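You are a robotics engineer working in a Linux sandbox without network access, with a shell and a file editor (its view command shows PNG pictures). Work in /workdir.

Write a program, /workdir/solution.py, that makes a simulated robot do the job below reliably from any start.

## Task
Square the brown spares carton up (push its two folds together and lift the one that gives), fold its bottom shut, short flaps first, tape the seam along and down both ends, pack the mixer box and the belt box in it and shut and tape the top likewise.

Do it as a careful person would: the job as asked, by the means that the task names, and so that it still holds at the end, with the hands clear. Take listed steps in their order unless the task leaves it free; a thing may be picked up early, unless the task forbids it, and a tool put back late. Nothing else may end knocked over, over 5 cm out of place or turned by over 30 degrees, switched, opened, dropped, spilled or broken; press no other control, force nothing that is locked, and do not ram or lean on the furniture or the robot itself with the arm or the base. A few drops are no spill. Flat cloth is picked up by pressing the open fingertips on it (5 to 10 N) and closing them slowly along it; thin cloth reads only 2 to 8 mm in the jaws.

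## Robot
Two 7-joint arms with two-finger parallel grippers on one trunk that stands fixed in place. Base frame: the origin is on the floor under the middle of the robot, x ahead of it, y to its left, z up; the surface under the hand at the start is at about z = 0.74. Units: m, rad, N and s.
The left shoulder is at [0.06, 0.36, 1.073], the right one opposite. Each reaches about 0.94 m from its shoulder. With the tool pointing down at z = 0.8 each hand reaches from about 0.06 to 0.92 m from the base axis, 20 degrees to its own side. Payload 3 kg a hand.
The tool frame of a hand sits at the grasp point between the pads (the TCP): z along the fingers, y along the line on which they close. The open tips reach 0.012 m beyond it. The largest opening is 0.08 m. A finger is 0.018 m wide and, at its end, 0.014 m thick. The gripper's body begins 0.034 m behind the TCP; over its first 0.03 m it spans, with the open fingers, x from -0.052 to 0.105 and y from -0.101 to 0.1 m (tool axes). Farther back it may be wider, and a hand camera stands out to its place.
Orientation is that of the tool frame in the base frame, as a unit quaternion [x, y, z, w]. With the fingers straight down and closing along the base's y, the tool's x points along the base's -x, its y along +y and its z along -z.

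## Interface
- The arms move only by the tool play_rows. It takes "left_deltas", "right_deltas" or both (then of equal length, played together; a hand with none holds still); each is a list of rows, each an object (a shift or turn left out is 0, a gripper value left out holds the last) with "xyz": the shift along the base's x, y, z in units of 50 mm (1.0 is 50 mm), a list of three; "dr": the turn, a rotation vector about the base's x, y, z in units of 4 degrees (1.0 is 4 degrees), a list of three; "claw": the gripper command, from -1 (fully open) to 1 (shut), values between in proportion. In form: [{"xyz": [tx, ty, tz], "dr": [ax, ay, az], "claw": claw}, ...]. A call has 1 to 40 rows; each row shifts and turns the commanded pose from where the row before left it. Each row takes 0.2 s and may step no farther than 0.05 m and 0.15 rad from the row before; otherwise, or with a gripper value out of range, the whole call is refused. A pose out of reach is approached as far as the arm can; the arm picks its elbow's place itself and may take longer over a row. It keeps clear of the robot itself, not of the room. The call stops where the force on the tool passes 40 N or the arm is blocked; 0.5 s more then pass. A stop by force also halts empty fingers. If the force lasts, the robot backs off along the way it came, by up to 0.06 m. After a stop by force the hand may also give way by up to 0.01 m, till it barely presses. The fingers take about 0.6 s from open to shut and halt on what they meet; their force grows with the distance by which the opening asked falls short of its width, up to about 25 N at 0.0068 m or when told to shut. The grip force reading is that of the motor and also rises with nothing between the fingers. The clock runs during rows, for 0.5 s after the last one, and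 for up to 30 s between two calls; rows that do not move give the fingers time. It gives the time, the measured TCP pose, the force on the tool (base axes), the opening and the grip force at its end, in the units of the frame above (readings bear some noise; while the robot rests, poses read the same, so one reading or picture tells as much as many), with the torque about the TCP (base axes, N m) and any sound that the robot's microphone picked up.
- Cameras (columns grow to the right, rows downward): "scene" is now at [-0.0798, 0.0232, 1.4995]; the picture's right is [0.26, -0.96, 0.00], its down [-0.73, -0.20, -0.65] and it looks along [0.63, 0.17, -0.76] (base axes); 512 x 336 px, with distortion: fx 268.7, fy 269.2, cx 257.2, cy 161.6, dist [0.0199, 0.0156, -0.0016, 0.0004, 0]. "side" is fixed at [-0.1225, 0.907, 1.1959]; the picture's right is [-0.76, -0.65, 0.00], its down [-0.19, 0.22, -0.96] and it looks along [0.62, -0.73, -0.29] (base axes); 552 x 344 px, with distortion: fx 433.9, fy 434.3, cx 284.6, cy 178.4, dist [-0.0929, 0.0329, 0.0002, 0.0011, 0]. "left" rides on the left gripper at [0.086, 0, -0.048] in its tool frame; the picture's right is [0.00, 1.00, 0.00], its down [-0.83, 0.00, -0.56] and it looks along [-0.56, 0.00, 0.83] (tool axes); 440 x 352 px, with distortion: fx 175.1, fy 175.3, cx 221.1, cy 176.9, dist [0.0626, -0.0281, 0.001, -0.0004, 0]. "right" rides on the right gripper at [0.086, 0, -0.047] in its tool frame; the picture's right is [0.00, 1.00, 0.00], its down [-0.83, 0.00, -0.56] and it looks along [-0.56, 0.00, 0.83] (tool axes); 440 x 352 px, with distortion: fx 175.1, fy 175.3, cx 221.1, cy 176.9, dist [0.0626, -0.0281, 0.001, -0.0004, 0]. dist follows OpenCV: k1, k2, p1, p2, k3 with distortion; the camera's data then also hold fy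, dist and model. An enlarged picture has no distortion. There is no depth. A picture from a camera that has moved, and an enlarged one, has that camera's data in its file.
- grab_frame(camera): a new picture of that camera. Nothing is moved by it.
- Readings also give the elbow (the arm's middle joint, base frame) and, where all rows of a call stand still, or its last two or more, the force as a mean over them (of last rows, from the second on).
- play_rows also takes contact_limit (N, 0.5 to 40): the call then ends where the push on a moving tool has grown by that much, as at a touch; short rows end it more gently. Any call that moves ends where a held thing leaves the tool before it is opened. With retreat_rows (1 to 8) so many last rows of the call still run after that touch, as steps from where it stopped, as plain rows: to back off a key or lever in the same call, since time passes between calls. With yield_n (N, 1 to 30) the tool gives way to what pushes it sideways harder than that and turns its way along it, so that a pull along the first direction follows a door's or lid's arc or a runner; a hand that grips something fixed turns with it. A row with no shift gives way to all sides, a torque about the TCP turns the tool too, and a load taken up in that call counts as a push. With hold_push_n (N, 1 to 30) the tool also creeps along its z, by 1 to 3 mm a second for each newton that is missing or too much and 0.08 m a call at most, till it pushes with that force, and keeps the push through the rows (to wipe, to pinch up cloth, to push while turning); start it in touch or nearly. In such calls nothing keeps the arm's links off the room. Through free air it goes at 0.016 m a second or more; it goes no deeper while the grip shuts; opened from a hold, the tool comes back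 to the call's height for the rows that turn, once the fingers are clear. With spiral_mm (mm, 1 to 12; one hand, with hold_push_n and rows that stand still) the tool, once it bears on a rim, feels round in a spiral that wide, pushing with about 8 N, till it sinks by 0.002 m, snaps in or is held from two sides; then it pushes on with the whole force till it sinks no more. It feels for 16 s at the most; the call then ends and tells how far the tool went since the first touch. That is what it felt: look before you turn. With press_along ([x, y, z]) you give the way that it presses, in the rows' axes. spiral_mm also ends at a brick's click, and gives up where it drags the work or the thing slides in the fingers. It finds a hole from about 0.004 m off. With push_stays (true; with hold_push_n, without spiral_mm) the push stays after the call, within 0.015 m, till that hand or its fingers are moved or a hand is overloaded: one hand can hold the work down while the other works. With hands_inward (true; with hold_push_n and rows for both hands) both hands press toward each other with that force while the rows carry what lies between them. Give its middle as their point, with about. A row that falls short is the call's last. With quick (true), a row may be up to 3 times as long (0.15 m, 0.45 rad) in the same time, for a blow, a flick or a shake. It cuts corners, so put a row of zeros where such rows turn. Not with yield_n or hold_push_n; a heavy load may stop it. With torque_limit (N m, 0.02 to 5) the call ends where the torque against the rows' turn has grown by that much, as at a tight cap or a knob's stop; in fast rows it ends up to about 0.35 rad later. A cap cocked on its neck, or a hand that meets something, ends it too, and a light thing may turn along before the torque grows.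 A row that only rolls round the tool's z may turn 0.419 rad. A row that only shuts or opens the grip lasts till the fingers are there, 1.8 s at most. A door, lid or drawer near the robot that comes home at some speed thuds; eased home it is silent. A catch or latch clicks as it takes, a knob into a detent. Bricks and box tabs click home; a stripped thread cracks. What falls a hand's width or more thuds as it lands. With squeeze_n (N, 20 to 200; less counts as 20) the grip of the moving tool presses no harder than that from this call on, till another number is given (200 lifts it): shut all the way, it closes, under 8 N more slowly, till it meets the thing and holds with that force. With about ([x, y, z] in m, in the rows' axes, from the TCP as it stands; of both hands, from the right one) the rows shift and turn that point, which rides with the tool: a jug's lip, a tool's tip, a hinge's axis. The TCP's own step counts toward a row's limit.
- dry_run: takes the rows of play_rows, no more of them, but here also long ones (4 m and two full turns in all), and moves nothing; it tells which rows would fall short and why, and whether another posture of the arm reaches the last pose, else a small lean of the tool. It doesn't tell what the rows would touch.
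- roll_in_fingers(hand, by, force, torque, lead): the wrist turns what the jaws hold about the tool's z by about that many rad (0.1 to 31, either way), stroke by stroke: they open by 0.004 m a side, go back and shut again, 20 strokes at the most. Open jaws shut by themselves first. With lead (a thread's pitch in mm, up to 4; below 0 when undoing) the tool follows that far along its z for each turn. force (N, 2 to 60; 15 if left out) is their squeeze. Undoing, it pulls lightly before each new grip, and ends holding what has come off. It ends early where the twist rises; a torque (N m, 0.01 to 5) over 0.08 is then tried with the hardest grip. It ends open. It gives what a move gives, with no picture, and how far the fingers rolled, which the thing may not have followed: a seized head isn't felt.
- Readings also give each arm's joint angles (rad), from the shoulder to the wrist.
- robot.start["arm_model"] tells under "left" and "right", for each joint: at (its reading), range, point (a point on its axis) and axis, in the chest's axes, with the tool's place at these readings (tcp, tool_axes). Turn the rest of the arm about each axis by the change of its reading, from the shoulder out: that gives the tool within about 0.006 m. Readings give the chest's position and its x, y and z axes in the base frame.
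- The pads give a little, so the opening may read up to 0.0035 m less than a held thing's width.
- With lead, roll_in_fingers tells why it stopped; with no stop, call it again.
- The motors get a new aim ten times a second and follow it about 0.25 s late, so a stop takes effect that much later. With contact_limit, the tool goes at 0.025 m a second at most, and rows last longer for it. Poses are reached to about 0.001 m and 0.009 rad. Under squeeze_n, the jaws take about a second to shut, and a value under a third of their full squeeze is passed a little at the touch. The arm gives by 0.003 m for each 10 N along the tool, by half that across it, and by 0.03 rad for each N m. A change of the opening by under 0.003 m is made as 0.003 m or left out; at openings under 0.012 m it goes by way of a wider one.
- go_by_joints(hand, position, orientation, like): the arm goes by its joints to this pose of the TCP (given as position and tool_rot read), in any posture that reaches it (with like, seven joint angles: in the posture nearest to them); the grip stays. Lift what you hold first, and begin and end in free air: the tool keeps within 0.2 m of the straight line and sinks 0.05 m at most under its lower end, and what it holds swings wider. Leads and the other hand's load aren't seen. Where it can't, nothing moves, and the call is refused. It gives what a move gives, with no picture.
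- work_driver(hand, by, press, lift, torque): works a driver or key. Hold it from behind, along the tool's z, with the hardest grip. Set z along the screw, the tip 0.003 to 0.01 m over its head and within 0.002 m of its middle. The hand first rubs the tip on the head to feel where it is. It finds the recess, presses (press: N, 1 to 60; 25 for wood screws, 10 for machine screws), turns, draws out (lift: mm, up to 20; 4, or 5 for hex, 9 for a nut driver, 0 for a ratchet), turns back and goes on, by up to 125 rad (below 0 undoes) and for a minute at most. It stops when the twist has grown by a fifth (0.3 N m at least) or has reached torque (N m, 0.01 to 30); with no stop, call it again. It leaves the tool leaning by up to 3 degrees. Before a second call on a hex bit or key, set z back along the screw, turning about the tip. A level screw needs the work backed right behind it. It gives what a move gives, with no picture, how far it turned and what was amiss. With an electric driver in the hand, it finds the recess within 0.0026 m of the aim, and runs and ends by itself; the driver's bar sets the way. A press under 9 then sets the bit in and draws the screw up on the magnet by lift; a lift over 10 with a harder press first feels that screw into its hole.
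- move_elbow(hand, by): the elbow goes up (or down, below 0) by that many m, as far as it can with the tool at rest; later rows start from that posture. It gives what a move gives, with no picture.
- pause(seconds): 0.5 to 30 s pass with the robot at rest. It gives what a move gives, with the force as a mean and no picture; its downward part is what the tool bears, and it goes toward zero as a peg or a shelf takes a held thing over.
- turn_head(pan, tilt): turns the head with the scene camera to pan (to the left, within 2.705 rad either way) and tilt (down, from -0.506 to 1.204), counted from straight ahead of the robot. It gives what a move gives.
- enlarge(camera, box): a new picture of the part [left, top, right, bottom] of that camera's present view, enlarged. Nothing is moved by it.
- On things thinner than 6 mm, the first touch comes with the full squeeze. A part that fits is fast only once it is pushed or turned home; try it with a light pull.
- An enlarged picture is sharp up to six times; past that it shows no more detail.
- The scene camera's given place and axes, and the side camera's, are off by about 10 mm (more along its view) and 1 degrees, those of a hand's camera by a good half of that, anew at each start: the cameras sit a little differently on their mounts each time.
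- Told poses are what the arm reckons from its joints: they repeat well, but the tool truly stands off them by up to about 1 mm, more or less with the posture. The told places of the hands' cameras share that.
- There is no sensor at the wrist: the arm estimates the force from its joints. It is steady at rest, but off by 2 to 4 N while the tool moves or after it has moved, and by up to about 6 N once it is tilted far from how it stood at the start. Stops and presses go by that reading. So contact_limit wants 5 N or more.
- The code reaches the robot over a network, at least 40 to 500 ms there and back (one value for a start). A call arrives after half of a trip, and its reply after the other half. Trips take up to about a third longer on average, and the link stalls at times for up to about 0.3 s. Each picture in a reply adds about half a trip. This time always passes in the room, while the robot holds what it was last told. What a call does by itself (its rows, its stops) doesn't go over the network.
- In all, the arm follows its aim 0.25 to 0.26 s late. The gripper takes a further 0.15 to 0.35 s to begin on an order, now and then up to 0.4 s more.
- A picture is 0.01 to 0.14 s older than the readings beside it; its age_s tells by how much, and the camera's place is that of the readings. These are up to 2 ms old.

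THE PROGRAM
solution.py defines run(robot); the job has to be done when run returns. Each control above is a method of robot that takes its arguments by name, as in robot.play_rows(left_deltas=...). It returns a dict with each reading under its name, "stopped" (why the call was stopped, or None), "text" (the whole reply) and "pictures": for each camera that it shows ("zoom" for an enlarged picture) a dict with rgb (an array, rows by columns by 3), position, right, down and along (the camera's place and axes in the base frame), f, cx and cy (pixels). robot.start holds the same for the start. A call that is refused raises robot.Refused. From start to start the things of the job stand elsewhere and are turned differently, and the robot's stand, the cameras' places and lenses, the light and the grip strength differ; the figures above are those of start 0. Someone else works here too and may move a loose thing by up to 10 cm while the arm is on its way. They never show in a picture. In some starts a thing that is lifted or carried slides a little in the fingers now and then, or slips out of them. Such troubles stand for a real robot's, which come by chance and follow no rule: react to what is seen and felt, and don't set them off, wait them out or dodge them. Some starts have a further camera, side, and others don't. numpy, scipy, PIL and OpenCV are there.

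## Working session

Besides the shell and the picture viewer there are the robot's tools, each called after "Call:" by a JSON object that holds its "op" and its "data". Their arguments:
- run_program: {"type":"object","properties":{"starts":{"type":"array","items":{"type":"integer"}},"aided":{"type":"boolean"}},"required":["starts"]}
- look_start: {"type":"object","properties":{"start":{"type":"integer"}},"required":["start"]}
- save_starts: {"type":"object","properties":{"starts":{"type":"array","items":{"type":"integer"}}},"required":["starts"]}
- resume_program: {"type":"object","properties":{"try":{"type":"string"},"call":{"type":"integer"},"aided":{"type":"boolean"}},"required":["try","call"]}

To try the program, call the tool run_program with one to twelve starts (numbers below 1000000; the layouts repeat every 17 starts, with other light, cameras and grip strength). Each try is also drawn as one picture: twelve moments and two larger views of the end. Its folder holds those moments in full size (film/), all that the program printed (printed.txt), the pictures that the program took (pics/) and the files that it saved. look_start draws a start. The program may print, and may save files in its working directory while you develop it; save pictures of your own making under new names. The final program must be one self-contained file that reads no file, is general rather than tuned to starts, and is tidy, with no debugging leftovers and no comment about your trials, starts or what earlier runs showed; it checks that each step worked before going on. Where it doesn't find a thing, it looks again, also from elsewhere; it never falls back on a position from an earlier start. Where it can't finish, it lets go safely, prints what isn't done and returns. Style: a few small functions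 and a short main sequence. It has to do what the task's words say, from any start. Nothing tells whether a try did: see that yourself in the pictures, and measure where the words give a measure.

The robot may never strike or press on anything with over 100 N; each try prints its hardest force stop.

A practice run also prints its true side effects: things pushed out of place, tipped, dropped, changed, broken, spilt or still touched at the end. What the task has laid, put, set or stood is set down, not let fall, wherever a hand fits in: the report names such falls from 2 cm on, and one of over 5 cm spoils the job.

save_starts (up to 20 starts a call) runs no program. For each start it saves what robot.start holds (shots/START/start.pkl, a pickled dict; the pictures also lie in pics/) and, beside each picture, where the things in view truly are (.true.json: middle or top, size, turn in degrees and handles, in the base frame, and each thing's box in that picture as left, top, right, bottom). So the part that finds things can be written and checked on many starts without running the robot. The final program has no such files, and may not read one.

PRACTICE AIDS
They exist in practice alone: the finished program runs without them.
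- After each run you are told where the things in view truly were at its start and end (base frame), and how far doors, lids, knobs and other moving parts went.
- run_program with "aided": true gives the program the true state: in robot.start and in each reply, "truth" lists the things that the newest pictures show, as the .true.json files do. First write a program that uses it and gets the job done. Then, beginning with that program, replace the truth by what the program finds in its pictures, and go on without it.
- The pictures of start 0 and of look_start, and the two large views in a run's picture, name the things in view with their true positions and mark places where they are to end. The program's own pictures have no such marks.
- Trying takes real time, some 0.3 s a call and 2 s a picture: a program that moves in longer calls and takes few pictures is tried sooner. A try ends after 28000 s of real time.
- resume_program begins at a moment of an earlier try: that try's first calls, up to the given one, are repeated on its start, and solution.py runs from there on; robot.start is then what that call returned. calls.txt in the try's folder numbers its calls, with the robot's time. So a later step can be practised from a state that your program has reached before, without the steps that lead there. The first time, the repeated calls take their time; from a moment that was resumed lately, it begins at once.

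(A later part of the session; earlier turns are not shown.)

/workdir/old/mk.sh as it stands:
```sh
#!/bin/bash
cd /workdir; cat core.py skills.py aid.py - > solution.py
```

```bash
cd /workdir && cat skills.py
```

```text
# Making room

def reach(hand, pose):
    return np.hypot(pose[0, 3] - 0.06, pose[1, 3] - (0.36 if hand == "left" else -0.36))


def free_table(worker, *movable):
    """A test of whether a patch of the table is bare, but for these things."""
    view = worker.look("scene")
    free = view.mask("table")
    for seen in movable:
        free |= cv2.dilate(view.silhouette(seen.thing.parts, seen.pose), np.ones((7, 7)))
    return lambda pose, xs, ys: view.mean(free, [block(xs, ys, [0])], pose) > 0.995


def pick(worker, hand, thing, pose, hold, width):
    """Grips a loose thing, `hold` being the tool's pose in its frame. Returns where the thing was."""
    worker.move(gap=0.08, settle=1, **{hand: [raised(pose @ hold, 0.3), raised(pose @ hold, 0.1)]})
    pose = worker.confirm(thing, pose, hand)
    worker.move(touch=8, settle=1, **{hand: [raised(pose @ hold, 0.08), pose @ hold]})
    if distance(worker.pose(hand), pose @ hold) > 0.005:
        raise Trouble("the fingers met the " + thing.name)
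    worker.grip(hand, width)
    return pose


def carry(worker, hand, thing, pose, goal, hold, width, lift=0.047):
    """Takes a thing to another place on the table."""
    pose = pick(worker, hand, thing, pose, hold, width)
    way = [shift(z=lift) @ T for T in [pose] + way_between(pose, goal)] + [shift(z=0.04) @ goal]
    worker.move(step=0.02, **{hand: [T @ hold for T in way]})
    worker.set_down(hand, goal @ hold, 0.08)
    worker.park()


def set_aside(worker, thing, line):
    """Takes a box to the left of the line."""
    seen = worker.find(thing)
    if seen.pose[1, 3] > line:
        return
    pose, free = seen.pose, free_table(worker, seen)
    hand, bearing, yaw, lean = ("left", 110, 90, 0) if reach("left", pose) < 0.77 else ("right", 200, 270, 15)
    pose = facing(pose, bearing)
    if reach(hand, pose) < 0.4:
        lean = 15 * np.sign(reach(hand, pose @ shift(0.01)) - reach(hand, pose))
    goals = [spot(x, line + y, yaw) for x in np.arange(0.4, 0.75, 0.02) for y in (0.06, 0.04, 0.02, 0.1, 0.14)]
    goals = [goal for goal in goals if reach(hand, goal) < 0.75 and free(goal, both_ways(thing.size[0] / 2 + 0.01), both_ways(0.07))]
    if not goals:
        raise Trouble("there is no room for the " + thing.name)
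    goal = min(goals, key=lambda T: abs(T[0, 3] - pose[0, 3]) + 2 * abs(T[1, 3] - line - 0.06))
    if hand == "right":
        worker.move(left=[shift(-0.05, 0.38) @ PARK["left"]])
    carry(worker, hand, thing, pose, goal, tips(0, 0, thing.size[2] - 0.02, 0, lean), thing.size[1])


def drag_flat(worker, flat, goal):
    """Slides the flat carton toward the goal under the fingertips of both hands."""
    start = facing(flat, -60)
    change = np.clip(wrap(yaw_of(goal) - yaw_of(flat)), -135 - yaw_of(start), 15 - yaw_of(start))
    middle = shift(0, np.clip(0.45 - flat[0, 3], 0, 0.055)) @ turn(Y, -0.5)
    way = [T @ middle for T in way_between(start, spot(*goal[:2, 3], yaw_of(start) + change))]
    start, press = start @ middle, lambda z: tips(-0.12, 0, z, 180)
    worker.both(start, [press(0.12), press(0.06)], gap=0.06)
    worker.confirm(FLAT, flat)
    worker.both(start, [press(0.018)], step=0.02)
    worker.both(start, [press(0.0072)], step=0.004, settle=2)
    worker.both(way, [press(0.0072)], step=0.015, swing=0.06, settle=2)
    worker.both(way[-1], [press(0.1)])
    worker.park()


def make_room(worker):
    """Chooses where to work, clear of the gun and of what stands behind, and takes the flat carton there."""
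    worker.park()
    flat = worker.find_flat()
    gun_side = (GUN.corners @ worker.find_gun().pose.T)[:, 1].max()
    boxes = sorted(map(worker.find, (MIXER, BELT)), key=lambda seen: -seen.pose[1, 3])
    free, y = free_table(worker, flat, *boxes), max(-0.11, gun_side + 0.15)
    x = next((x for x in np.arange(0.555, 0.46, -0.005) if free(spot(x, y, 0), (0, 0.245), both_ways(0.12))), 0.46)
    worker.places["carton"] = spot(x, y, -10)
    goal = spot(min(0.55, x + 0.065), max(-0.13, gun_side + 0.235), -90)
    for seen in boxes:
        persist(worker, set_aside, seen.thing, goal[1, 3] + 0.31)
    for _ in range(5):
        if distance(flat.pose, goal) < 0.02 and abs(wrap(yaw_of(flat.pose) + 90)) < 5:
            return flat
        drag_flat(worker, flat.pose, goal)
        flat = worker.find_flat()
    raise Trouble("the flat carton does not slide")


# Squaring up and turning the carton

def square_up(worker, flat):
    """Pushes the two folds together, lifts the one that gives, and bends the carton past square so that it rests square."""
    base = flat.pose @ shift(-(LENGTH + WIDTH) / 2)

    def stop(inward, z=0.0015):
        return base @ tips(inward - 0.009, 0, z, 180)

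    def behind(angle):
        return stop(0.002 - max(0, 0.043 - 0.059 / np.tan(np.radians(angle))))

    def lifter(angle, inward=0.0, lean=0.0, press=0.0):
        c, s = cs(angle)
        fold = shift(LENGTH + (WIDTH - press) * c - inward, 0, CARD + (WIDTH - press) * s)
        return base @ fold @ tips(0, 0, 0, 0, -lean) @ shift(0.009 + 0.003 * min(1, angle / 60), 0, 0.007 if angle else 0.0015)

    beside = lifter(0, -0.012)
    worker.move(left=[stop(-0.012, 0.12), stop(-0.012, 0.05)], right=[raised(beside, 0.13), raised(beside, 0.06)], gap=0.06)
    worker.confirm(FLAT, flat.pose)
    worker.move(left=[stop(-0.012, 0.018)], right=[shift(z=0.017) @ beside], step=0.02)
    worker.move(left=[stop(-0.012), stop(0.012)], right=[beside, lifter(0, 0.012)], step=0.004, settle=2)
    stages = [(7, 0.012, 0), (12, 0.008, 0), (20, 0.005, 0), (28, 0.003, 5), (36, 0.002, 10), (45, 0.002, 15)]
    worker.move(left=[stop(inward) for _, inward, _ in stages], right=[lifter(*stage) for stage in stages], step=0.005)
    stages = [(52, 20, 0), (60, 25, 0), (70, 32, 0), (80, 40, 0.001), (85, 45, 0.002), (90, 45, 0.004)]
    worker.move(left=[behind(angle) for angle, _, _ in stages],
                right=[lifter(angle, 0.002, lean, press) for angle, lean, press in stages], step=0.006, settle=2)
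    worker.move(left=[stop(-0.05, 0.008), stop(-0.06, 0.05), stop(-0.19, 0.15)])
    worker.move(right=[lifter(angle, 0, 45, 0.005) for angle in (95, 102, 110, 118, 125, 130, 135)], step=0.008)
    worker.call("pause", seconds=15)
    back = [(130, 0.005), (125, 0.005), (118, 0.004), (110, 0.003), (102, 0.002), (95, 0), (90, -0.004), (88, -0.02), (88, -0.08)]
    worker.move(right=[lifter(angle, min(0, press / 2), 45, press) for angle, press in back], step=0.01)


def swing_up(worker, carton, yaw, lean):
    """Stands the lying carton on its far end, at the work place, by its upper near flap."""
    lying, (_, long, high) = carton.pose, carton.thing.size
    hold = shift(0, 0.016 - long / 2, (high - CARD) / 2) @ turn(X, -90) @ turn(Z, 180) @ turn(Y, -lean)
    grasp = lying @ shift(z=high / 2) @ hold
    worker.move(left=[shift(z=0.08) @ grasp @ shift(z=-0.06), grasp @ shift(z=-0.045)], gap=0.05)
    worker.confirm(carton.thing, lying)
    worker.move(left=[grasp], step=0.02)
    worker.grip("left", CARD)
    across, way = step_between(lying, worker.places["carton"])[0], []
    for k in np.linspace(0, 1, 10):
        c, s = cs(90 * k)
        middle = shift(*(k * across)) @ lying @ shift(z=0.015 + (long * s + high * c) / 2)
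        way.append(middle @ turn(Z, k * (yaw - yaw_of(lying))) @ turn(X, -90 * k) @ hold)
    worker.move(left=way, step=0.025, swing=0.1, settle=2)
    worker.set_down("left", shift(z=-0.015) @ way[-1], 0.05)
    worker.move(left=[shift(z=0.08) @ way[-1]])


def lay_on_end(worker, carton):
    """Gives the carton a quarter turn between the two hands, its taped bottom going to the far side."""
    long, high = LENGTH + 2 * CARD, UPSIDE_DOWN + CARD

    def hand(side, angle, out, up=0.0):
        c, s = cs(angle)
        middle = carton.pose @ shift(z=up + (high * c + long * s) / 2) @ turn(Y, angle)
        return middle @ shift(-0.05, 0, 0.055) @ turn(Y, -40) @ tips(0, side * (WIDTH / 2 + CARD + out), 0, -side * 90, -87)

    def play(way, **options):
        worker.move(left=[hand(1, *q) for q in way], right=[hand(-1, *q) for q in way], **options)

    play([(0, 0.06, 0.12), (0, 0.04)], gap=0.04)
    worker.confirm(carton.thing, carton.pose)
    play([(0, 0.018)])
    play([(0, -0.003)], step=0.004, settle=2)
    play([(angle, -0.003, 0.01) for angle in range(0, 91, 10)], step=0.015, swing=0.08, settle=2)
    play([(90, -0.003)], step=0.004)
    play([(90, 0.02)], step=0.008)
    play([(90, 0.05, 0.03), (90, 0.06, 0.12)])


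def shunt(worker, carton, rim, goal):
    """Slides the carton to the goal, the open fingers astride two opposite corners."""
    def corner(out, up=0.0):
        return shift(0.003 - END, WIDTH / 2 + CARD) @ turn(Z, 135) @ tips(out - 0.0315, 0, rim - 0.015 + up, 0, 20)

    way = way_between(carton.pose, goal)
    worker.both(carton.pose, [corner(0.03, 0.12)], gap=0.08)
    worker.confirm(carton.thing, carton.pose)
    worker.both(carton.pose, [corner(0.03)])
    worker.both(carton.pose, [corner(0.002)], step=0.005, settle=2)
    worker.both(way, [corner(0.002)], step=0.01, swing=0.05, settle=2)
    worker.both(goal, [corner(0.025)], step=0.008)
    worker.both(goal, [corner(0.025, 0.1)])
    worker.park()


# Flaps

def on_flap(crease, angle, along, lean, pad, face=1):
    """Where the fingertips' middle is, (outward, up), when they touch a flap `along` from its crease."""
    c, s = cs(angle)
    off = face * (pad * abs(cs(angle + lean)[0]) + (CARD if face > 0 else 0))
    return crease[0] - along * s + off * c, crease[1] + along * c + off * s


def on_long_flap(rim, angle, lean, face, off=0.0, up=0.0):
    y, z = on_flap((WIDTH / 2, rim), angle, 0.053, lean, 0.009, face)
    return tips(0, y + off, z + up, 90, lean)


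def fold_short_flaps(worker, carton, rim):
    """Bends both far into the carton, so that they spring back to level."""
    lean, frame = 12, carton.pose @ turn(Z, 180)

    def push(angle, out=0.0, up=0.0):
        x, z = on_flap((LENGTH / 2, rim - 0.004), angle, np.interp(angle, [10, 75], [0.064, 0.042]), lean, 0.007)
        return shift(x + out, 0, z + up) @ turn(Y, lean) @ shift(0.047) @ tips(0, 0, 0, 270)

    worker.both(frame, [push(0, 0.015, 0.05)], gap=0.08)
    worker.confirm(carton.thing, carton.pose)
    worker.both(frame, [push(0, 0.015)] + [push(angle) for angle in range(0, 91, 10)], step=0.01)
    worker.both(frame, [push(angle) for angle in (105, 120, 135, 148, 158)], step=0.008)
    worker.call("pause", seconds=5)
    worker.both(frame, [push(angle) for angle in (135, 110, 90)] + [push(80, 0.005, 0.01), push(80, 0.02, 0.11)], step=0.015)


def fold_long_flaps(worker, carton, rim):
    def push(angle, off=0.0, up=0.0):
        return on_long_flap(rim, angle, np.interp(angle, [-50, 0], [50, 32]), 1, off, up)

    start = carton.thing.usual[-1]
    worker.both(carton.pose, [push(start, 0.04, 0.09)], gap=0.06)
    worker.confirm(carton.thing, carton.pose)
    worker.both(carton.pose, [push(start, 0.04)])
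    worker.both(carton.pose, [push(angle) for angle in np.linspace(start, 78, 9)], step=0.01, swing=0.08)
    worker.both(carton.pose, [push(94)], step=0.002)
    worker.call("pause", seconds=20)
    worker.both(carton.pose, [push(angle) for angle in (75, 60, 45)] + [push(30, 0.01), push(30, 0.02, 0.1)], step=0.015)


def spread_long_flaps(worker, carton):
    def push(angle, off=0.0, up=0.0):
        return on_long_flap(UPRIGHT, -angle, 22, -1, off, up)

    worker.both(carton.pose, [push(0, -0.018, 0.09)], gap=0.06)
    worker.confirm(carton.thing, carton.pose)
    worker.both(carton.pose, [push(0, -0.018)] + [push(angle) for angle in range(0, 106, 15)], step=0.01)
    worker.call("pause", seconds=3)
    worker.both(carton.pose, [push(angle) for angle in (80, 55, 35)] + [push(25, 0, 0.1)], step=0.015)


# Packing

def pack(worker, carton, thing, floor):
    """Sets a box across the middle of the carton, `floor` over the table."""
    hold = tips(0, 0, thing.size[2] - 0.014, 0, -12)
    pose = pick(worker, "left", thing, facing(worker.find(thing).pose, 110), hold, thing.size[1])
    goal = carton.pose @ shift(z=floor) @ turn(Z, 90) @ hold
    over = shift(z=0.205 - floor) @ goal
    worker.move(left=[shift(z=0.205) @ pose @ hold, over], settle=2)
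    worker.confirm(carton.thing, carton.pose)
    worker.set_down("left", goal)
    worker.move(left=[over], step=0.02)


# Taping

TAIL = 0.046        # how far the tape runs down each end


def handle_line(worker):
    """How the gun's handle lies in the jaws, from its width under the right hand's camera: its angle and its depth."""
    view, rows = worker.look("right"), np.arange(80, 225)
    middle = int(view.middle[0])
    patches = cv2.connectedComponents(np.uint8(view.tint[rows, :, 0] > 0.65), connectivity=4)[1]
    handle = cv2.dilate(np.uint8(patches == max(1, np.median(patches[:, middle]))), np.ones((1, 9)))
    rise = handle * cv2.GaussianBlur(np.gradient(view.light[rows, :, 0] - view.light[rows, :, 1], axis=1), (0, 0), 1)
    widths = np.polyval(siegelslopes(middle + rise[:, middle:].argmin(1) - rise[:, :middle].argmax(1), rows), rows)
    if widths.min() < 0.2 * view.f:
        raise Trouble("the gun is not in the hand")
    points = np.array([0 * rows, rows - view.middle[1], 0 * rows + view.f, widths / GUN.width]) * GUN.width / widths
    x, _, z, _ = np.linalg.solve(worker.pose("right"), view.frame() @ points)
    slope, depth = np.polyfit(x, z, 1)
    return np.array([-np.degrees(np.arctan(slope)), depth])


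class Roller:
    """Moves the gun by the place of its roller, x along and z over the seam. The handle leans in the way of travel.
    The arm and the grip give, so the roller presses by being sent deeper than the card."""
    RADIUS = 0.0105

    def __init__(self, worker, lid):
        self.worker, self.lid, self.gap = worker, lid, worker.now["right_finger_gap"]
        self.length, self.sag, self.slide, self.twist = 0.235 - GUN.grip_at, 0.0, 0.0, 0.0

    def in_tool(self):
        return shift(z=self.slide) @ turn(Y, self.sag) @ turn(Z, self.twist) @ shift(-self.length, -0.0345)

    def at(self, x, z, lean):
        roller = self.lid @ shift(x, 0, z) @ turn(Y, -lean) @ turn(X, -90) @ turn(Z, -90)
        return roller @ np.linalg.inv(self.in_tool())

    def place(self):
        """The roller's x and z, and the handle's lean."""
        T = np.linalg.solve(self.lid, self.worker.pose("right") @ self.in_tool())
        return T[0, 3], T[2, 3], np.degrees(np.arctan2(-T[0, 0], T[2, 0]))

    def go(self, *places, step=0.003, **options):
        self.worker.move(right=[self.at(*place) for place in places], step=step, **options)

    def far(self, z, depth):
        return END + self.RADIUS - depth, z, 11

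    def top(self, x, lean=-5):
        return x, self.RADIUS - 0.005, lean

    def near(self, z, depth, lean=70):
        return depth - END - self.RADIUS, z, lean

    def roll(self, wall, start, end, depth):
        """Rolls along a wall in one brisk stroke that goes ever deeper, as the gun gives way in the jaws.
        It starts anew and harder till the tape is heard to pay out."""
        for deepest in depth * np.array([1, 1.25, 1.5]):
            self.go(wall(start, -0.007), step=0.015)
            self.worker.sounds = ""
            self.go(wall(start, 0.3 * deepest), wall(end, deepest), wall(end, 0.55 * depth), step=0.028)
            if "rip" in self.worker.sounds:
                self.worker.sounds = ""
                return
            self.go(wall(end, -0.007), step=0.008)
        raise Trouble("the tape does not stick")

    def twisted(self):
        """The angle by which the gun has twisted in the jaws, told from how far it has forced them apart."""
        return (self.worker.now["right_finger_gap"] - self.gap) / 0.0003

    def check(self):
        if self.twisted() > 5.5:
            raise Trouble("the roller is snagged")
        if "snap" in self.worker.sounds:
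            raise Trouble("the tape has parted")

    def feel_top(self, x):
        """Presses on the seam and learns the gun's length from it."""
        for _ in range(4):
            self.check()
            self.go(self.top(x), settle=2)
            off = self.place()[1] - self.RADIUS + 0.0007 * self.twisted()
            self.length += off
            if abs(off) < 0.0013:
                return
            self.go((x, self.RADIUS + 0.002, -5), settle=1)
        raise Trouble("the roller does not meet the carton")

    def cut(self):
        """Tips the gun till its blade parts the tape."""
        self.twist = 0.8 * self.twisted()
        self.go(self.near(0.004 - TAIL, 0.008, 52), step=0.008)
        for lean in range(47, 30, -3):
            c, s = cs(90 - lean)
            self.go(self.near(0.004 - TAIL, 0.0085 - max(0, 0.0255 * s - 0.013 * c - 0.012), lean), swing=0.03, settle=1)
            if "snap" in self.worker.sounds:
                return
        raise Trouble("the blade does not cut")

    def leave(self):
        """Takes the gun off the wall and up, which also tears tape that is not cut."""
        x, z, lean = self.place()
        x = np.sign(x) * (END + 0.03) if z < 0 else x
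        self.worker.attempt(self.go, (x, z, lean), step=0.005)
        self.worker.attempt(self.go, (x + 0.005, 0.07, lean), (np.clip(x, -0.05, 0.1), 0.11, 0), step=0.03)


def run_tape(worker, roller):
    """The left hand holds the long flaps down while the gun runs up the far end, along the seam and down the near end."""
    clamp, steady = roller.lid @ tips(-0.06, 0, 0, 180, 12), roller.lid @ tips(0.02, 0.06, 0, 90, 35)
    roller.go((END + 0.027, 0.1, 0), (END + 0.027, 0.02, 0), step=0.04)
    worker.move(left=[shift(z=0.06) @ PARK["left"], shift(z=0.122) @ clamp, shift(z=0.057) @ clamp], gap=0.065)
    worker.move(left=[shift(z=-0.005) @ clamp], step=0.008, settle=2)
    roller.roll(roller.far, -0.002 - TAIL, -0.002, 0.028)
    roller.go((END - 0.003, 0.007, 8), (END - 0.001, 0.018, 2), (END - 0.009, 0.019, -3), (END - 0.014, 0.013, -5))
    roller.feel_top(END - 0.017)
    roller.go(roller.top(0.07), step=0.005)
    roller.check()
    worker.move(left=[shift(z=0.062) @ clamp, shift(z=0.065) @ steady, shift(z=0.015) @ steady], step=0.03)
    worker.move(left=[shift(z=-0.002) @ steady], step=0.004, settle=2)
    roller.go(roller.top(0.003 - END, 0), step=0.006)
    roller.check()
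    roller.go((-END - 0.008, 0.0055, 0), (-END - 0.017, 0.002, 10), (-END - 0.017, -0.005, 40), step=0.006)
    roller.roll(roller.near, -0.01, 0.004 - TAIL, 0.011)
    roller.cut()


def hoist(worker, gun, pose):
    """The tool's way from the gun's place to beside the carton. The gun is too nose-heavy to be held level,
    so its nose stays on the table while its handle rises."""
    way = [pose] + way_between(pose, spot(0.52, worker.places["carton"][1, 3] - 0.235, -60))
    return [T @ gun.held(angle) for T, angle in zip(way, np.linspace(-gun.tilt, 50, len(way)))]


def turn_gun_over(worker, gun, pose, home):
    """The right hand hoists the gun, the left one twirls it by the handle's end, and the right one grips it anew."""
    way = hoist(worker, gun, pick(worker, "right", gun, pose, gun.hold, gun.width))
    right = spot(0.53, worker.places["carton"][1, 3] - 0.25, -60) @ tips(0, 0, 0.236, 180, -70)
    left = right @ shift(0.072) @ turn(Y, -90)
    worker.move(right=way + [right], step=0.02, swing=0.08)
    worker.move(left=[left @ shift(z=-0.07), left], gap=0.08, step=0.025, settle=2)
    worker.grip("left", gun.width)
    worker.release("right")
    worker.move(right=[right @ shift(z=-0.09)])
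    worker.move(left=[left @ turn(Z, -gun.rolled * k) for k in (0.5, 1)], swing=0.1)
    worker.move(right=[right @ shift(gun.grip_at - GUN.grip_at, 0, z) for z in (-0.07, 0)], step=0.02, settle=2)
    worker.grip("right", GUN.width)
    worker.way_back["right"] = hoist(worker, GUN, home)[::-1]
    worker.release("left", 0.05)
    worker.move(left=[shift(0, y) @ left @ shift(z=-0.07) @ turn(Z, -gun.rolled * k) for y, k in ((0, 1), (0.15, 0.5))] + [PARK["left"]])
    worker.let_go()


def settle_gun(worker):
    """Sees to it that the gun lies as it lay when it was taken. Returns its pose."""
    for _ in range(4):
        seen = worker.find_gun()
        home = worker.places.get("gun", seen.pose)
        moved, turned = distance(seen.pose @ GUN.hold, home @ GUN.hold), abs(wrap(yaw_of(seen.pose) - yaw_of(home)))
        if seen.thing is not GUN:
            turn_gun_over(worker, seen.thing, seen.pose, home)
        elif moved > 0.025 or turned > 12:
            carry(worker, "right", GUN, seen.pose, home, GUN.hold, GUN.width, lift=0.047 if moved < 0.1 and turned < 30 else 0.235)
        else:
            return seen.pose
    raise Trouble("the gun does not stay in its place")


def tape_seam(worker, carton, rim):
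    """Sets the carton where the right arm can follow its seam, and tapes it."""
    x, y = worker.places["carton"][:2, 3]
    goal = spot(min(0.555, x + 0.05), y, np.interp(x, [0.46, 0.505], [26, 22]))
    if distance(carton.pose, goal) > 0.015 or abs(yaw_of(carton.pose) - yaw_of(goal)) > 4:
        shunt(worker, carton, rim, goal)
        carton = worker.find_carton(standing(rim, 88, 65, play=35))
    pose = pick(worker, "right", GUN, settle_gun(worker), GUN.hold, GUN.width)
    worker.way_back["right"] = hoist(worker, GUN, worker.places.setdefault("gun", pose))[::-1]
    roller, line, way = Roller(worker, carton.pose @ shift(z=rim + CARD)), handle_line(worker), hoist(worker, GUN, pose)
    worker.move(right=way + [shift(z=rim + 0.08) @ way[-1]], step=0.02, swing=0.08)
    roller.go((0.05, 0.1, 0), step=0.02, swing=0.08, settle=2)
    roller.sag, roller.slide = handle_line(worker) - line
    if abs(roller.sag) > 8 or abs(roller.slide) > 0.008:
        raise Trouble("the gun has slid in the fingers")
    worker.confirm(carton.thing, carton.pose)
    try:
        run_tape(worker, roller)
    finally:
        roller.leave()
    worker.let_go()



# The job

# A mark is (cameras, part of the carton, paint, least share). A step in one go is done anew after any trouble.
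Step = namedtuple("Step", "name action result marks in_one_go", defaults=[(), False])


def persist(worker, action, *arguments):
    """Gives an action three tries."""
    for tries_left in (2, 1, 0):
        try:
            return action(worker, *arguments)
        except Trouble as trouble:
            print("Trouble:", trouble)
            worker.let_go()
            if not tries_left:
                raise


def achieve(worker, carton, step):
    """Does the step till the carton is seen to be as it should."""
    for _ in range(10):
        either, counts = (step.result, carton.thing), True
        try:
            step.action(worker, carton)
            worker.park()
        except Trouble as trouble:
            print("Trouble:", trouble)
            worker.let_go()
            either, counts = either if step.marks else either[::-1], not step.in_one_go
        carton = persist(worker, Worker.find_carton, *either)
        if counts and carton.thing is step.result and all(showing(carton, *mark) > share for *mark, share in step.marks):
            return carton
    raise Trouble("it keeps failing")


def shutting(end, rim, long):
    """The steps that shut one end, its long flaps standing at the angle `long`."""
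    strip, top = both_ways(0.01), rim + CARD
    tape = [(["scene", *HANDS], block(both_ways(END - 0.01), strip, [top]), "tape", 0.8),
            (["scene"], block([-END], strip, [top - 0.036, top - 0.022]), "tape", 0.6),
            (["left"], block([END], strip, [top - 0.04, top - 0.028]), "tape", 0.5)]
    return [Step("fold the %s's short flaps" % end, partial(fold_short_flaps, rim=rim), standing(rim, 88, long)),
            Step("fold the %s's long flaps" % end, partial(fold_long_flaps, rim=rim), standing(rim, 88, 50)),
            Step("tape the " + end, partial(tape_seam, rim=rim), standing(rim, 90, 90), tape, in_one_go=True)]


def packing(thing, floor):
    mark = HANDS, thing.corners @ (shift(z=floor) @ turn(Z, 90)).T, thing.paints[0], 0.05
    return Step("pack the " + thing.name, partial(pack, thing=thing, floor=floor), standing(UPRIGHT, 0, -58), [mark])


def steps():
    return [Step("square the carton up", square_up, TUBE),
            Step("stand it bottom up", partial(swing_up, yaw=-10, lean=0), standing(UPSIDE_DOWN, 0, 0)),
            *shutting("bottom", UPSIDE_DOWN, 0),
            Step("lay it on its end", lay_on_end, ON_END),
            Step("stand it upright", partial(swing_up, yaw=-100, lean=20), standing(UPRIGHT, 0, 0)),
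            Step("spread the long flaps", spread_long_flaps, standing(UPRIGHT, 0, -58)),
            packing(MIXER, 2 * CARD),
            packing(BELT, 2 * CARD + MIXER.size[2]),
            *shutting("top", UPRIGHT, -58)]
```

```bash
cd /workdir && sed -n 48,110p runs/100_start97/calls.txt | tr '\n' ';'; echo; ls runs/100_start97/pics | head -60 | tr '\n' ' '; echo; cat runs/100_start104/printed.txt; cat rs.sh mk.sh; cat aid.py
```

```text
48 86.9 s go_by_joints;49 90.8 s play_rows;50 91.1 s enlarge;51 92.8 s play_rows;52 94.7 s play_rows;53 97.5 s play_rows;54 98.9 s play_rows;55 104.0 s play_rows;56 105.2 s go_by_joints;57 105.5 s enlarge;58 106.3 s enlarge;59 110.1 s play_rows;60 110.5 s enlarge;61 111.0 s enlarge;62 114.4 s play_rows;63 114.7 s enlarge;64 115.2 s enlarge;65 118.4 s play_rows;66 119.7 s go_by_joints;67 120.0 s enlarge;68 124.9 s play_rows;69 125.2 s enlarge;70 126.7 s play_rows;71 129.7 s play_rows;72 131.1 s play_rows;73 134.7 s play_rows;74 136.2 s play_rows;75 139.8 s play_rows;76 143.9 s play_rows;77 144.2 s enlarge;78 145.4 s enlarge;79 150.0 s play_rows;80 150.3 s enlarge;81 150.9 s enlarge;82 155.9 s play_rows;83 159.8 s play_rows;84 160.2 s enlarge;85 161.6 s play_rows;86 165.2 s play_rows;87 171.3 s play_rows;88 177.3 s play_rows;89 179.7 s play_rows;90 184.1 s play_rows;91 200.0 s pause;92 206.0 s play_rows;93 210.8 s play_rows;94 212.3 s go_by_joints;95 214.1 s go_by_joints;96 214.4 s enlarge;97 215.8 s enlarge;98 220.4 s play_rows;99 220.8 s enlarge;100 221.3 s enlarge;101 226.3 s play_rows;102 231.6 s play_rows;103 231.9 s enlarge;104 233.6 s play_rows;105 235.5 s play_rows;106 242.3 s play_rows;107 244.0 s play_rows;108 245.6 s play_rows;109 247.0 s play_rows;110 249.8 s play_rows;
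000_left.json 000_left.png 000_right.json 000_right.png 000_scene.json 000_scene.png 000_side.json 000_side.png 006_scene.json 006_scene.png 007_zoom.json 007_zoom.png 008_zoom.json 008_zoom.png 011_zoom.json 011_zoom.png 012_zoom.json 012_zoom.png 014_zoom.json 014_zoom.png 015_zoom.json 015_zoom.png 020_zoom.json 020_zoom.png 021_zoom.json 021_zoom.png 022_zoom.json 022_zoom.png 023_zoom.json 023_zoom.png 024_zoom.json 024_zoom.png 025_zoom.json 025_zoom.png 027_zoom.json 027_zoom.png 028_zoom.json 028_zoom.png 029_zoom.json 029_zoom.png 030_zoom.json 030_zoom.png 031_zoom.json 031_zoom.png 032_zoom.json 032_zoom.png 035_zoom.json 035_zoom.png 046_zoom.json 046_zoom.png 047_zoom.json 047_zoom.png 048_zoom.json 048_zoom.png 051_zoom.json 051_zoom.png 064_zoom.json 064_zoom.png 073_zoom.json 073_zoom.png 
Trouble: stopped in row 5 (left hand): the held thing left the tool; the commanded pose is now the measured one
Trouble: stopped in row 25 (right hand): the held thing left the tool; the commanded pose is now the measured one
Cut short: stopped in row 11 (right hand): the held thing left the tool; the commanded pose is now the measured one
Trouble: the grip missed
Cut short: a pose was out of reach
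Cut short: a pose was out of reach
Trouble: stopped in row 15 (left hand): the held thing left the tool; the commanded pose is now the measured one
Trouble: the tape gun is not to be seen
Not done (the tape gun is not to be seen): tape the bottom; lay it on its end; stand it upright; spread the long flaps; pack the mixer box; pack the belt box; fold the top's short flaps; fold the top's long flaps; tape the top.
#!/bin/bash
# ./rs.sh RUN FIRST [LAST] : build a resume program with the fixes and places of that run
cd /workdir; L=runs/$1/log.txt; [ -f $L ] || L=$(ls runs/$1*/log.txt | head -1)
F=$(grep FIXES $L | tail -1 | sed 's/.*FIXES //'); P=$(grep PLACES $L | head -1 | sed 's/.*PLACES //')
./mk.sh - <<EE
def run(robot):
    log('FIXES', $F)
    try: resume(robot, $F, $P, $2, ${3:-99})
    except Trouble as t: print('GAVE UP', t)
EE
#!/bin/bash
# ./mk.sh : logging build ; ./mk.sh - <<E ... : logging build with own run ; ./mk.sh final
cd /workdir
if [ "$1" = final ]; then cat core.py eyes.py skills.py main.py | grep -v "fit.note" > solution.py
elif [ "$1" = - ]; then cat core.py eyes.py skills.py aid.py - > solution.py
else cat core.py eyes.py skills.py main.py aid.py > solution.py; fi
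python3 -m py_compile solution.py


# ---- development logging ----
import sys, time
np.set_printoptions(precision=3, suppress=True, linewidth=200)
TRUTH, LOG, COUNT = {}, open('log.txt', 'w', buffering=1), {'calls': 0, 'pic': 0}
def log(*a): print(*a, file=LOG)
_print = print
def print(*a, **k):
    _print(*a, **k)
    if not k: _print('#', COUNT['calls'], *a, file=LOG)
short_name = lambda t: t['name'].replace('brown spares carton', '').strip() or 'carton'
def state(now):
    T = {short_name(t): t for t in now.get('truth') or []}
    ab = lambda n: ''.join(w[0] for w in n.split()).replace('bbf', 'Bb').replace('btf', 'Bt')
    a = ' '.join('%s=%d' % (ab(n), t['now']) for n, t in sorted(T.items()) if 'now' in t and abs(t['now']) >= 1.5 and n not in ('back wall', 'right wall'))
    c = T.get('carton'); return a + ('' if c is None else ' %s y%d t%d' % (c['centre'], c['yaw'], c['tilt']))
def in_hand(w):
    g = [t for t in w.now.get('truth') or [] if t['name'] == 'red tape gun']
    if not g or not 0.019 < w.now['right_finger_gap'] < 0.03: return ''
    c, h = (np.linalg.solve(w.pose('right'), [*p, 1])[:3] * 1e3 for p in (g[0]['centre'], g[0]['handles'][0]))
    d = c - h
    return 'GUN h%s sag%.1f tw%.1f' % (h.round().astype(int), np.degrees(np.arctan2(d[2], -d[0])), np.degrees(np.arctan2(d[1], -d[0])) - 10.6)
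_call = Arms.call
def _call2(self, control, **k):
    COUNT['calls'] += 1
    reply = _call(self, control, **k)
    for t in reply.get('truth') or []: TRUTH[short_name(t)] = t
    if control in ('enlarge', 'grab_frame'): log(COUNT['calls'], '   pic', k.get('camera')); return reply
    f = sys._getframe(1)
    while f.f_code.co_name in ('move', 'both', 'go', 'play', 'press', 'jaws', 'attempt') and f.f_back: f = f.f_back
    n = self.now
    log(COUNT['calls'], '%s:%d' % (f.f_code.co_name, f.f_lineno), control if control != 'play_rows' else '', 't%.0f' % n['time_s'],
        *['%s%s F%s g%.1f' % (h[0].upper(), np.array(n[h + '_position']), np.array(n[h + '_force']).round().astype(int), n[h + '_finger_gap'] * 1e3) for h in HANDS if h + '_deltas' in k],
        *['e%s%.2f' % (h[0], np.hypot(n[h + '_elbow'][0] + 0.08, n[h + '_elbow'][1])) for h in HANDS if np.hypot(n[h + '_elbow'][0] + 0.08, n[h + '_elbow'][1]) < 0.25],
        *([np.array(n[k['hand'] + '_joint angles']).round(2)] if 'hand' in k else []),
        reply.get('heard') or '', '|', in_hand(self), state(n), ('STOP ' + reply['stopped'][8:100]) if reply.get('stopped') else '', ' '.join(l for l in reply['text'].split('\n') if 'short' in l)[-260:])
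    return reply
Arms.call = _call2
def true_pose(thing):
    if thing in GUNS: g = TRUTH['red tape gun']; return spot(*g['handles'][0][:2], g['yaw'])
    if thing in (MIXER, BELT): g = TRUTH[thing.name]; return spot(*g['centre'][:2], g['yaw'])
    c = TRUTH['carton']
    if thing is FLAT: return spot(*c['centre'][:2], c['yaw']) @ shift(0.075)
    if thing is TUBE: return spot(*c['centre'][:2], c['yaw'])
    if thing is ON_END: raise KeyError
    return spot(*(np.array(c['centre'][:2]) + TRUTH['back wall']['centre'][:2]) / 2, wrap(c['yaw'], 180))
_fit = fit
def fit(thing, views, guess, fixes=None):
    seen = _fit(thing, views, guess, fixes); s = Seen(thing, fit.last[0], 0, 0, 0, 0)
    try: D = np.linalg.inv(true_pose(thing)) @ s.pose; e = 'err(%.1f %.1f %.1f)' % (D[0, 3] * 1e3, D[1, 3] * 1e3, wrap(yaw_of(D), 180))
    except KeyError: e = ''
    log('      fit', thing.name + str(getattr(thing, 'rolled', '')), ''.join(v.camera[0] for v in views), 'OK' if seen else 'NO', s.pose[:2, 3], '%.1f' % yaw_of(s.pose), fit.last[1].round().astype(int), fit.note, e)
    if fixes: log('      FIXES', {c: [round(float(x), 5) for x in v] for c, v in fixes.items()})
    return seen
_achieve = achieve
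_showing, _handle = showing, handle_line
def showing(*a):
    r = _showing(*a); log('      mark', a[1], a[3], round(r, 2)); return r
def handle_line(w):
    H = _handle(w); log('      handle slope %.1f depth %.1f grip %.0f' % (H[0], H[1] * 1e3, w.now['right_finger_force'])); return H
def achieve(worker, carton, step):
    log('=====', step.name, 'after call', COUNT['calls'], 'PLACES', {k: [round(float(x), 4) for x in (*T[:2, 3], yaw_of(T))] for k, T in worker.places.items()})
    return _achieve(worker, carton, step)
def sizes(robot):
    robot.start['pictures'] = {c: {'rgb': np.zeros(s)} for c, s in dict(scene=(336, 512), left=(352, 440), right=(352, 440)).items()}
def resume(robot, fixes, places, first, last=99):
    sizes(robot); worker, left = Worker(robot), steps()
    worker.fixes.update({c: np.array(v) for c, v in fixes.items()}); worker.places.update({k: spot(*v) for k, v in places.items()})
    worker.park()
    carton = worker.find_carton(left[first - 1].result if first else FLAT)
    for step in left[first:last + 1]:
        carton = achieve(worker, carton, step)
    return worker, carton
```

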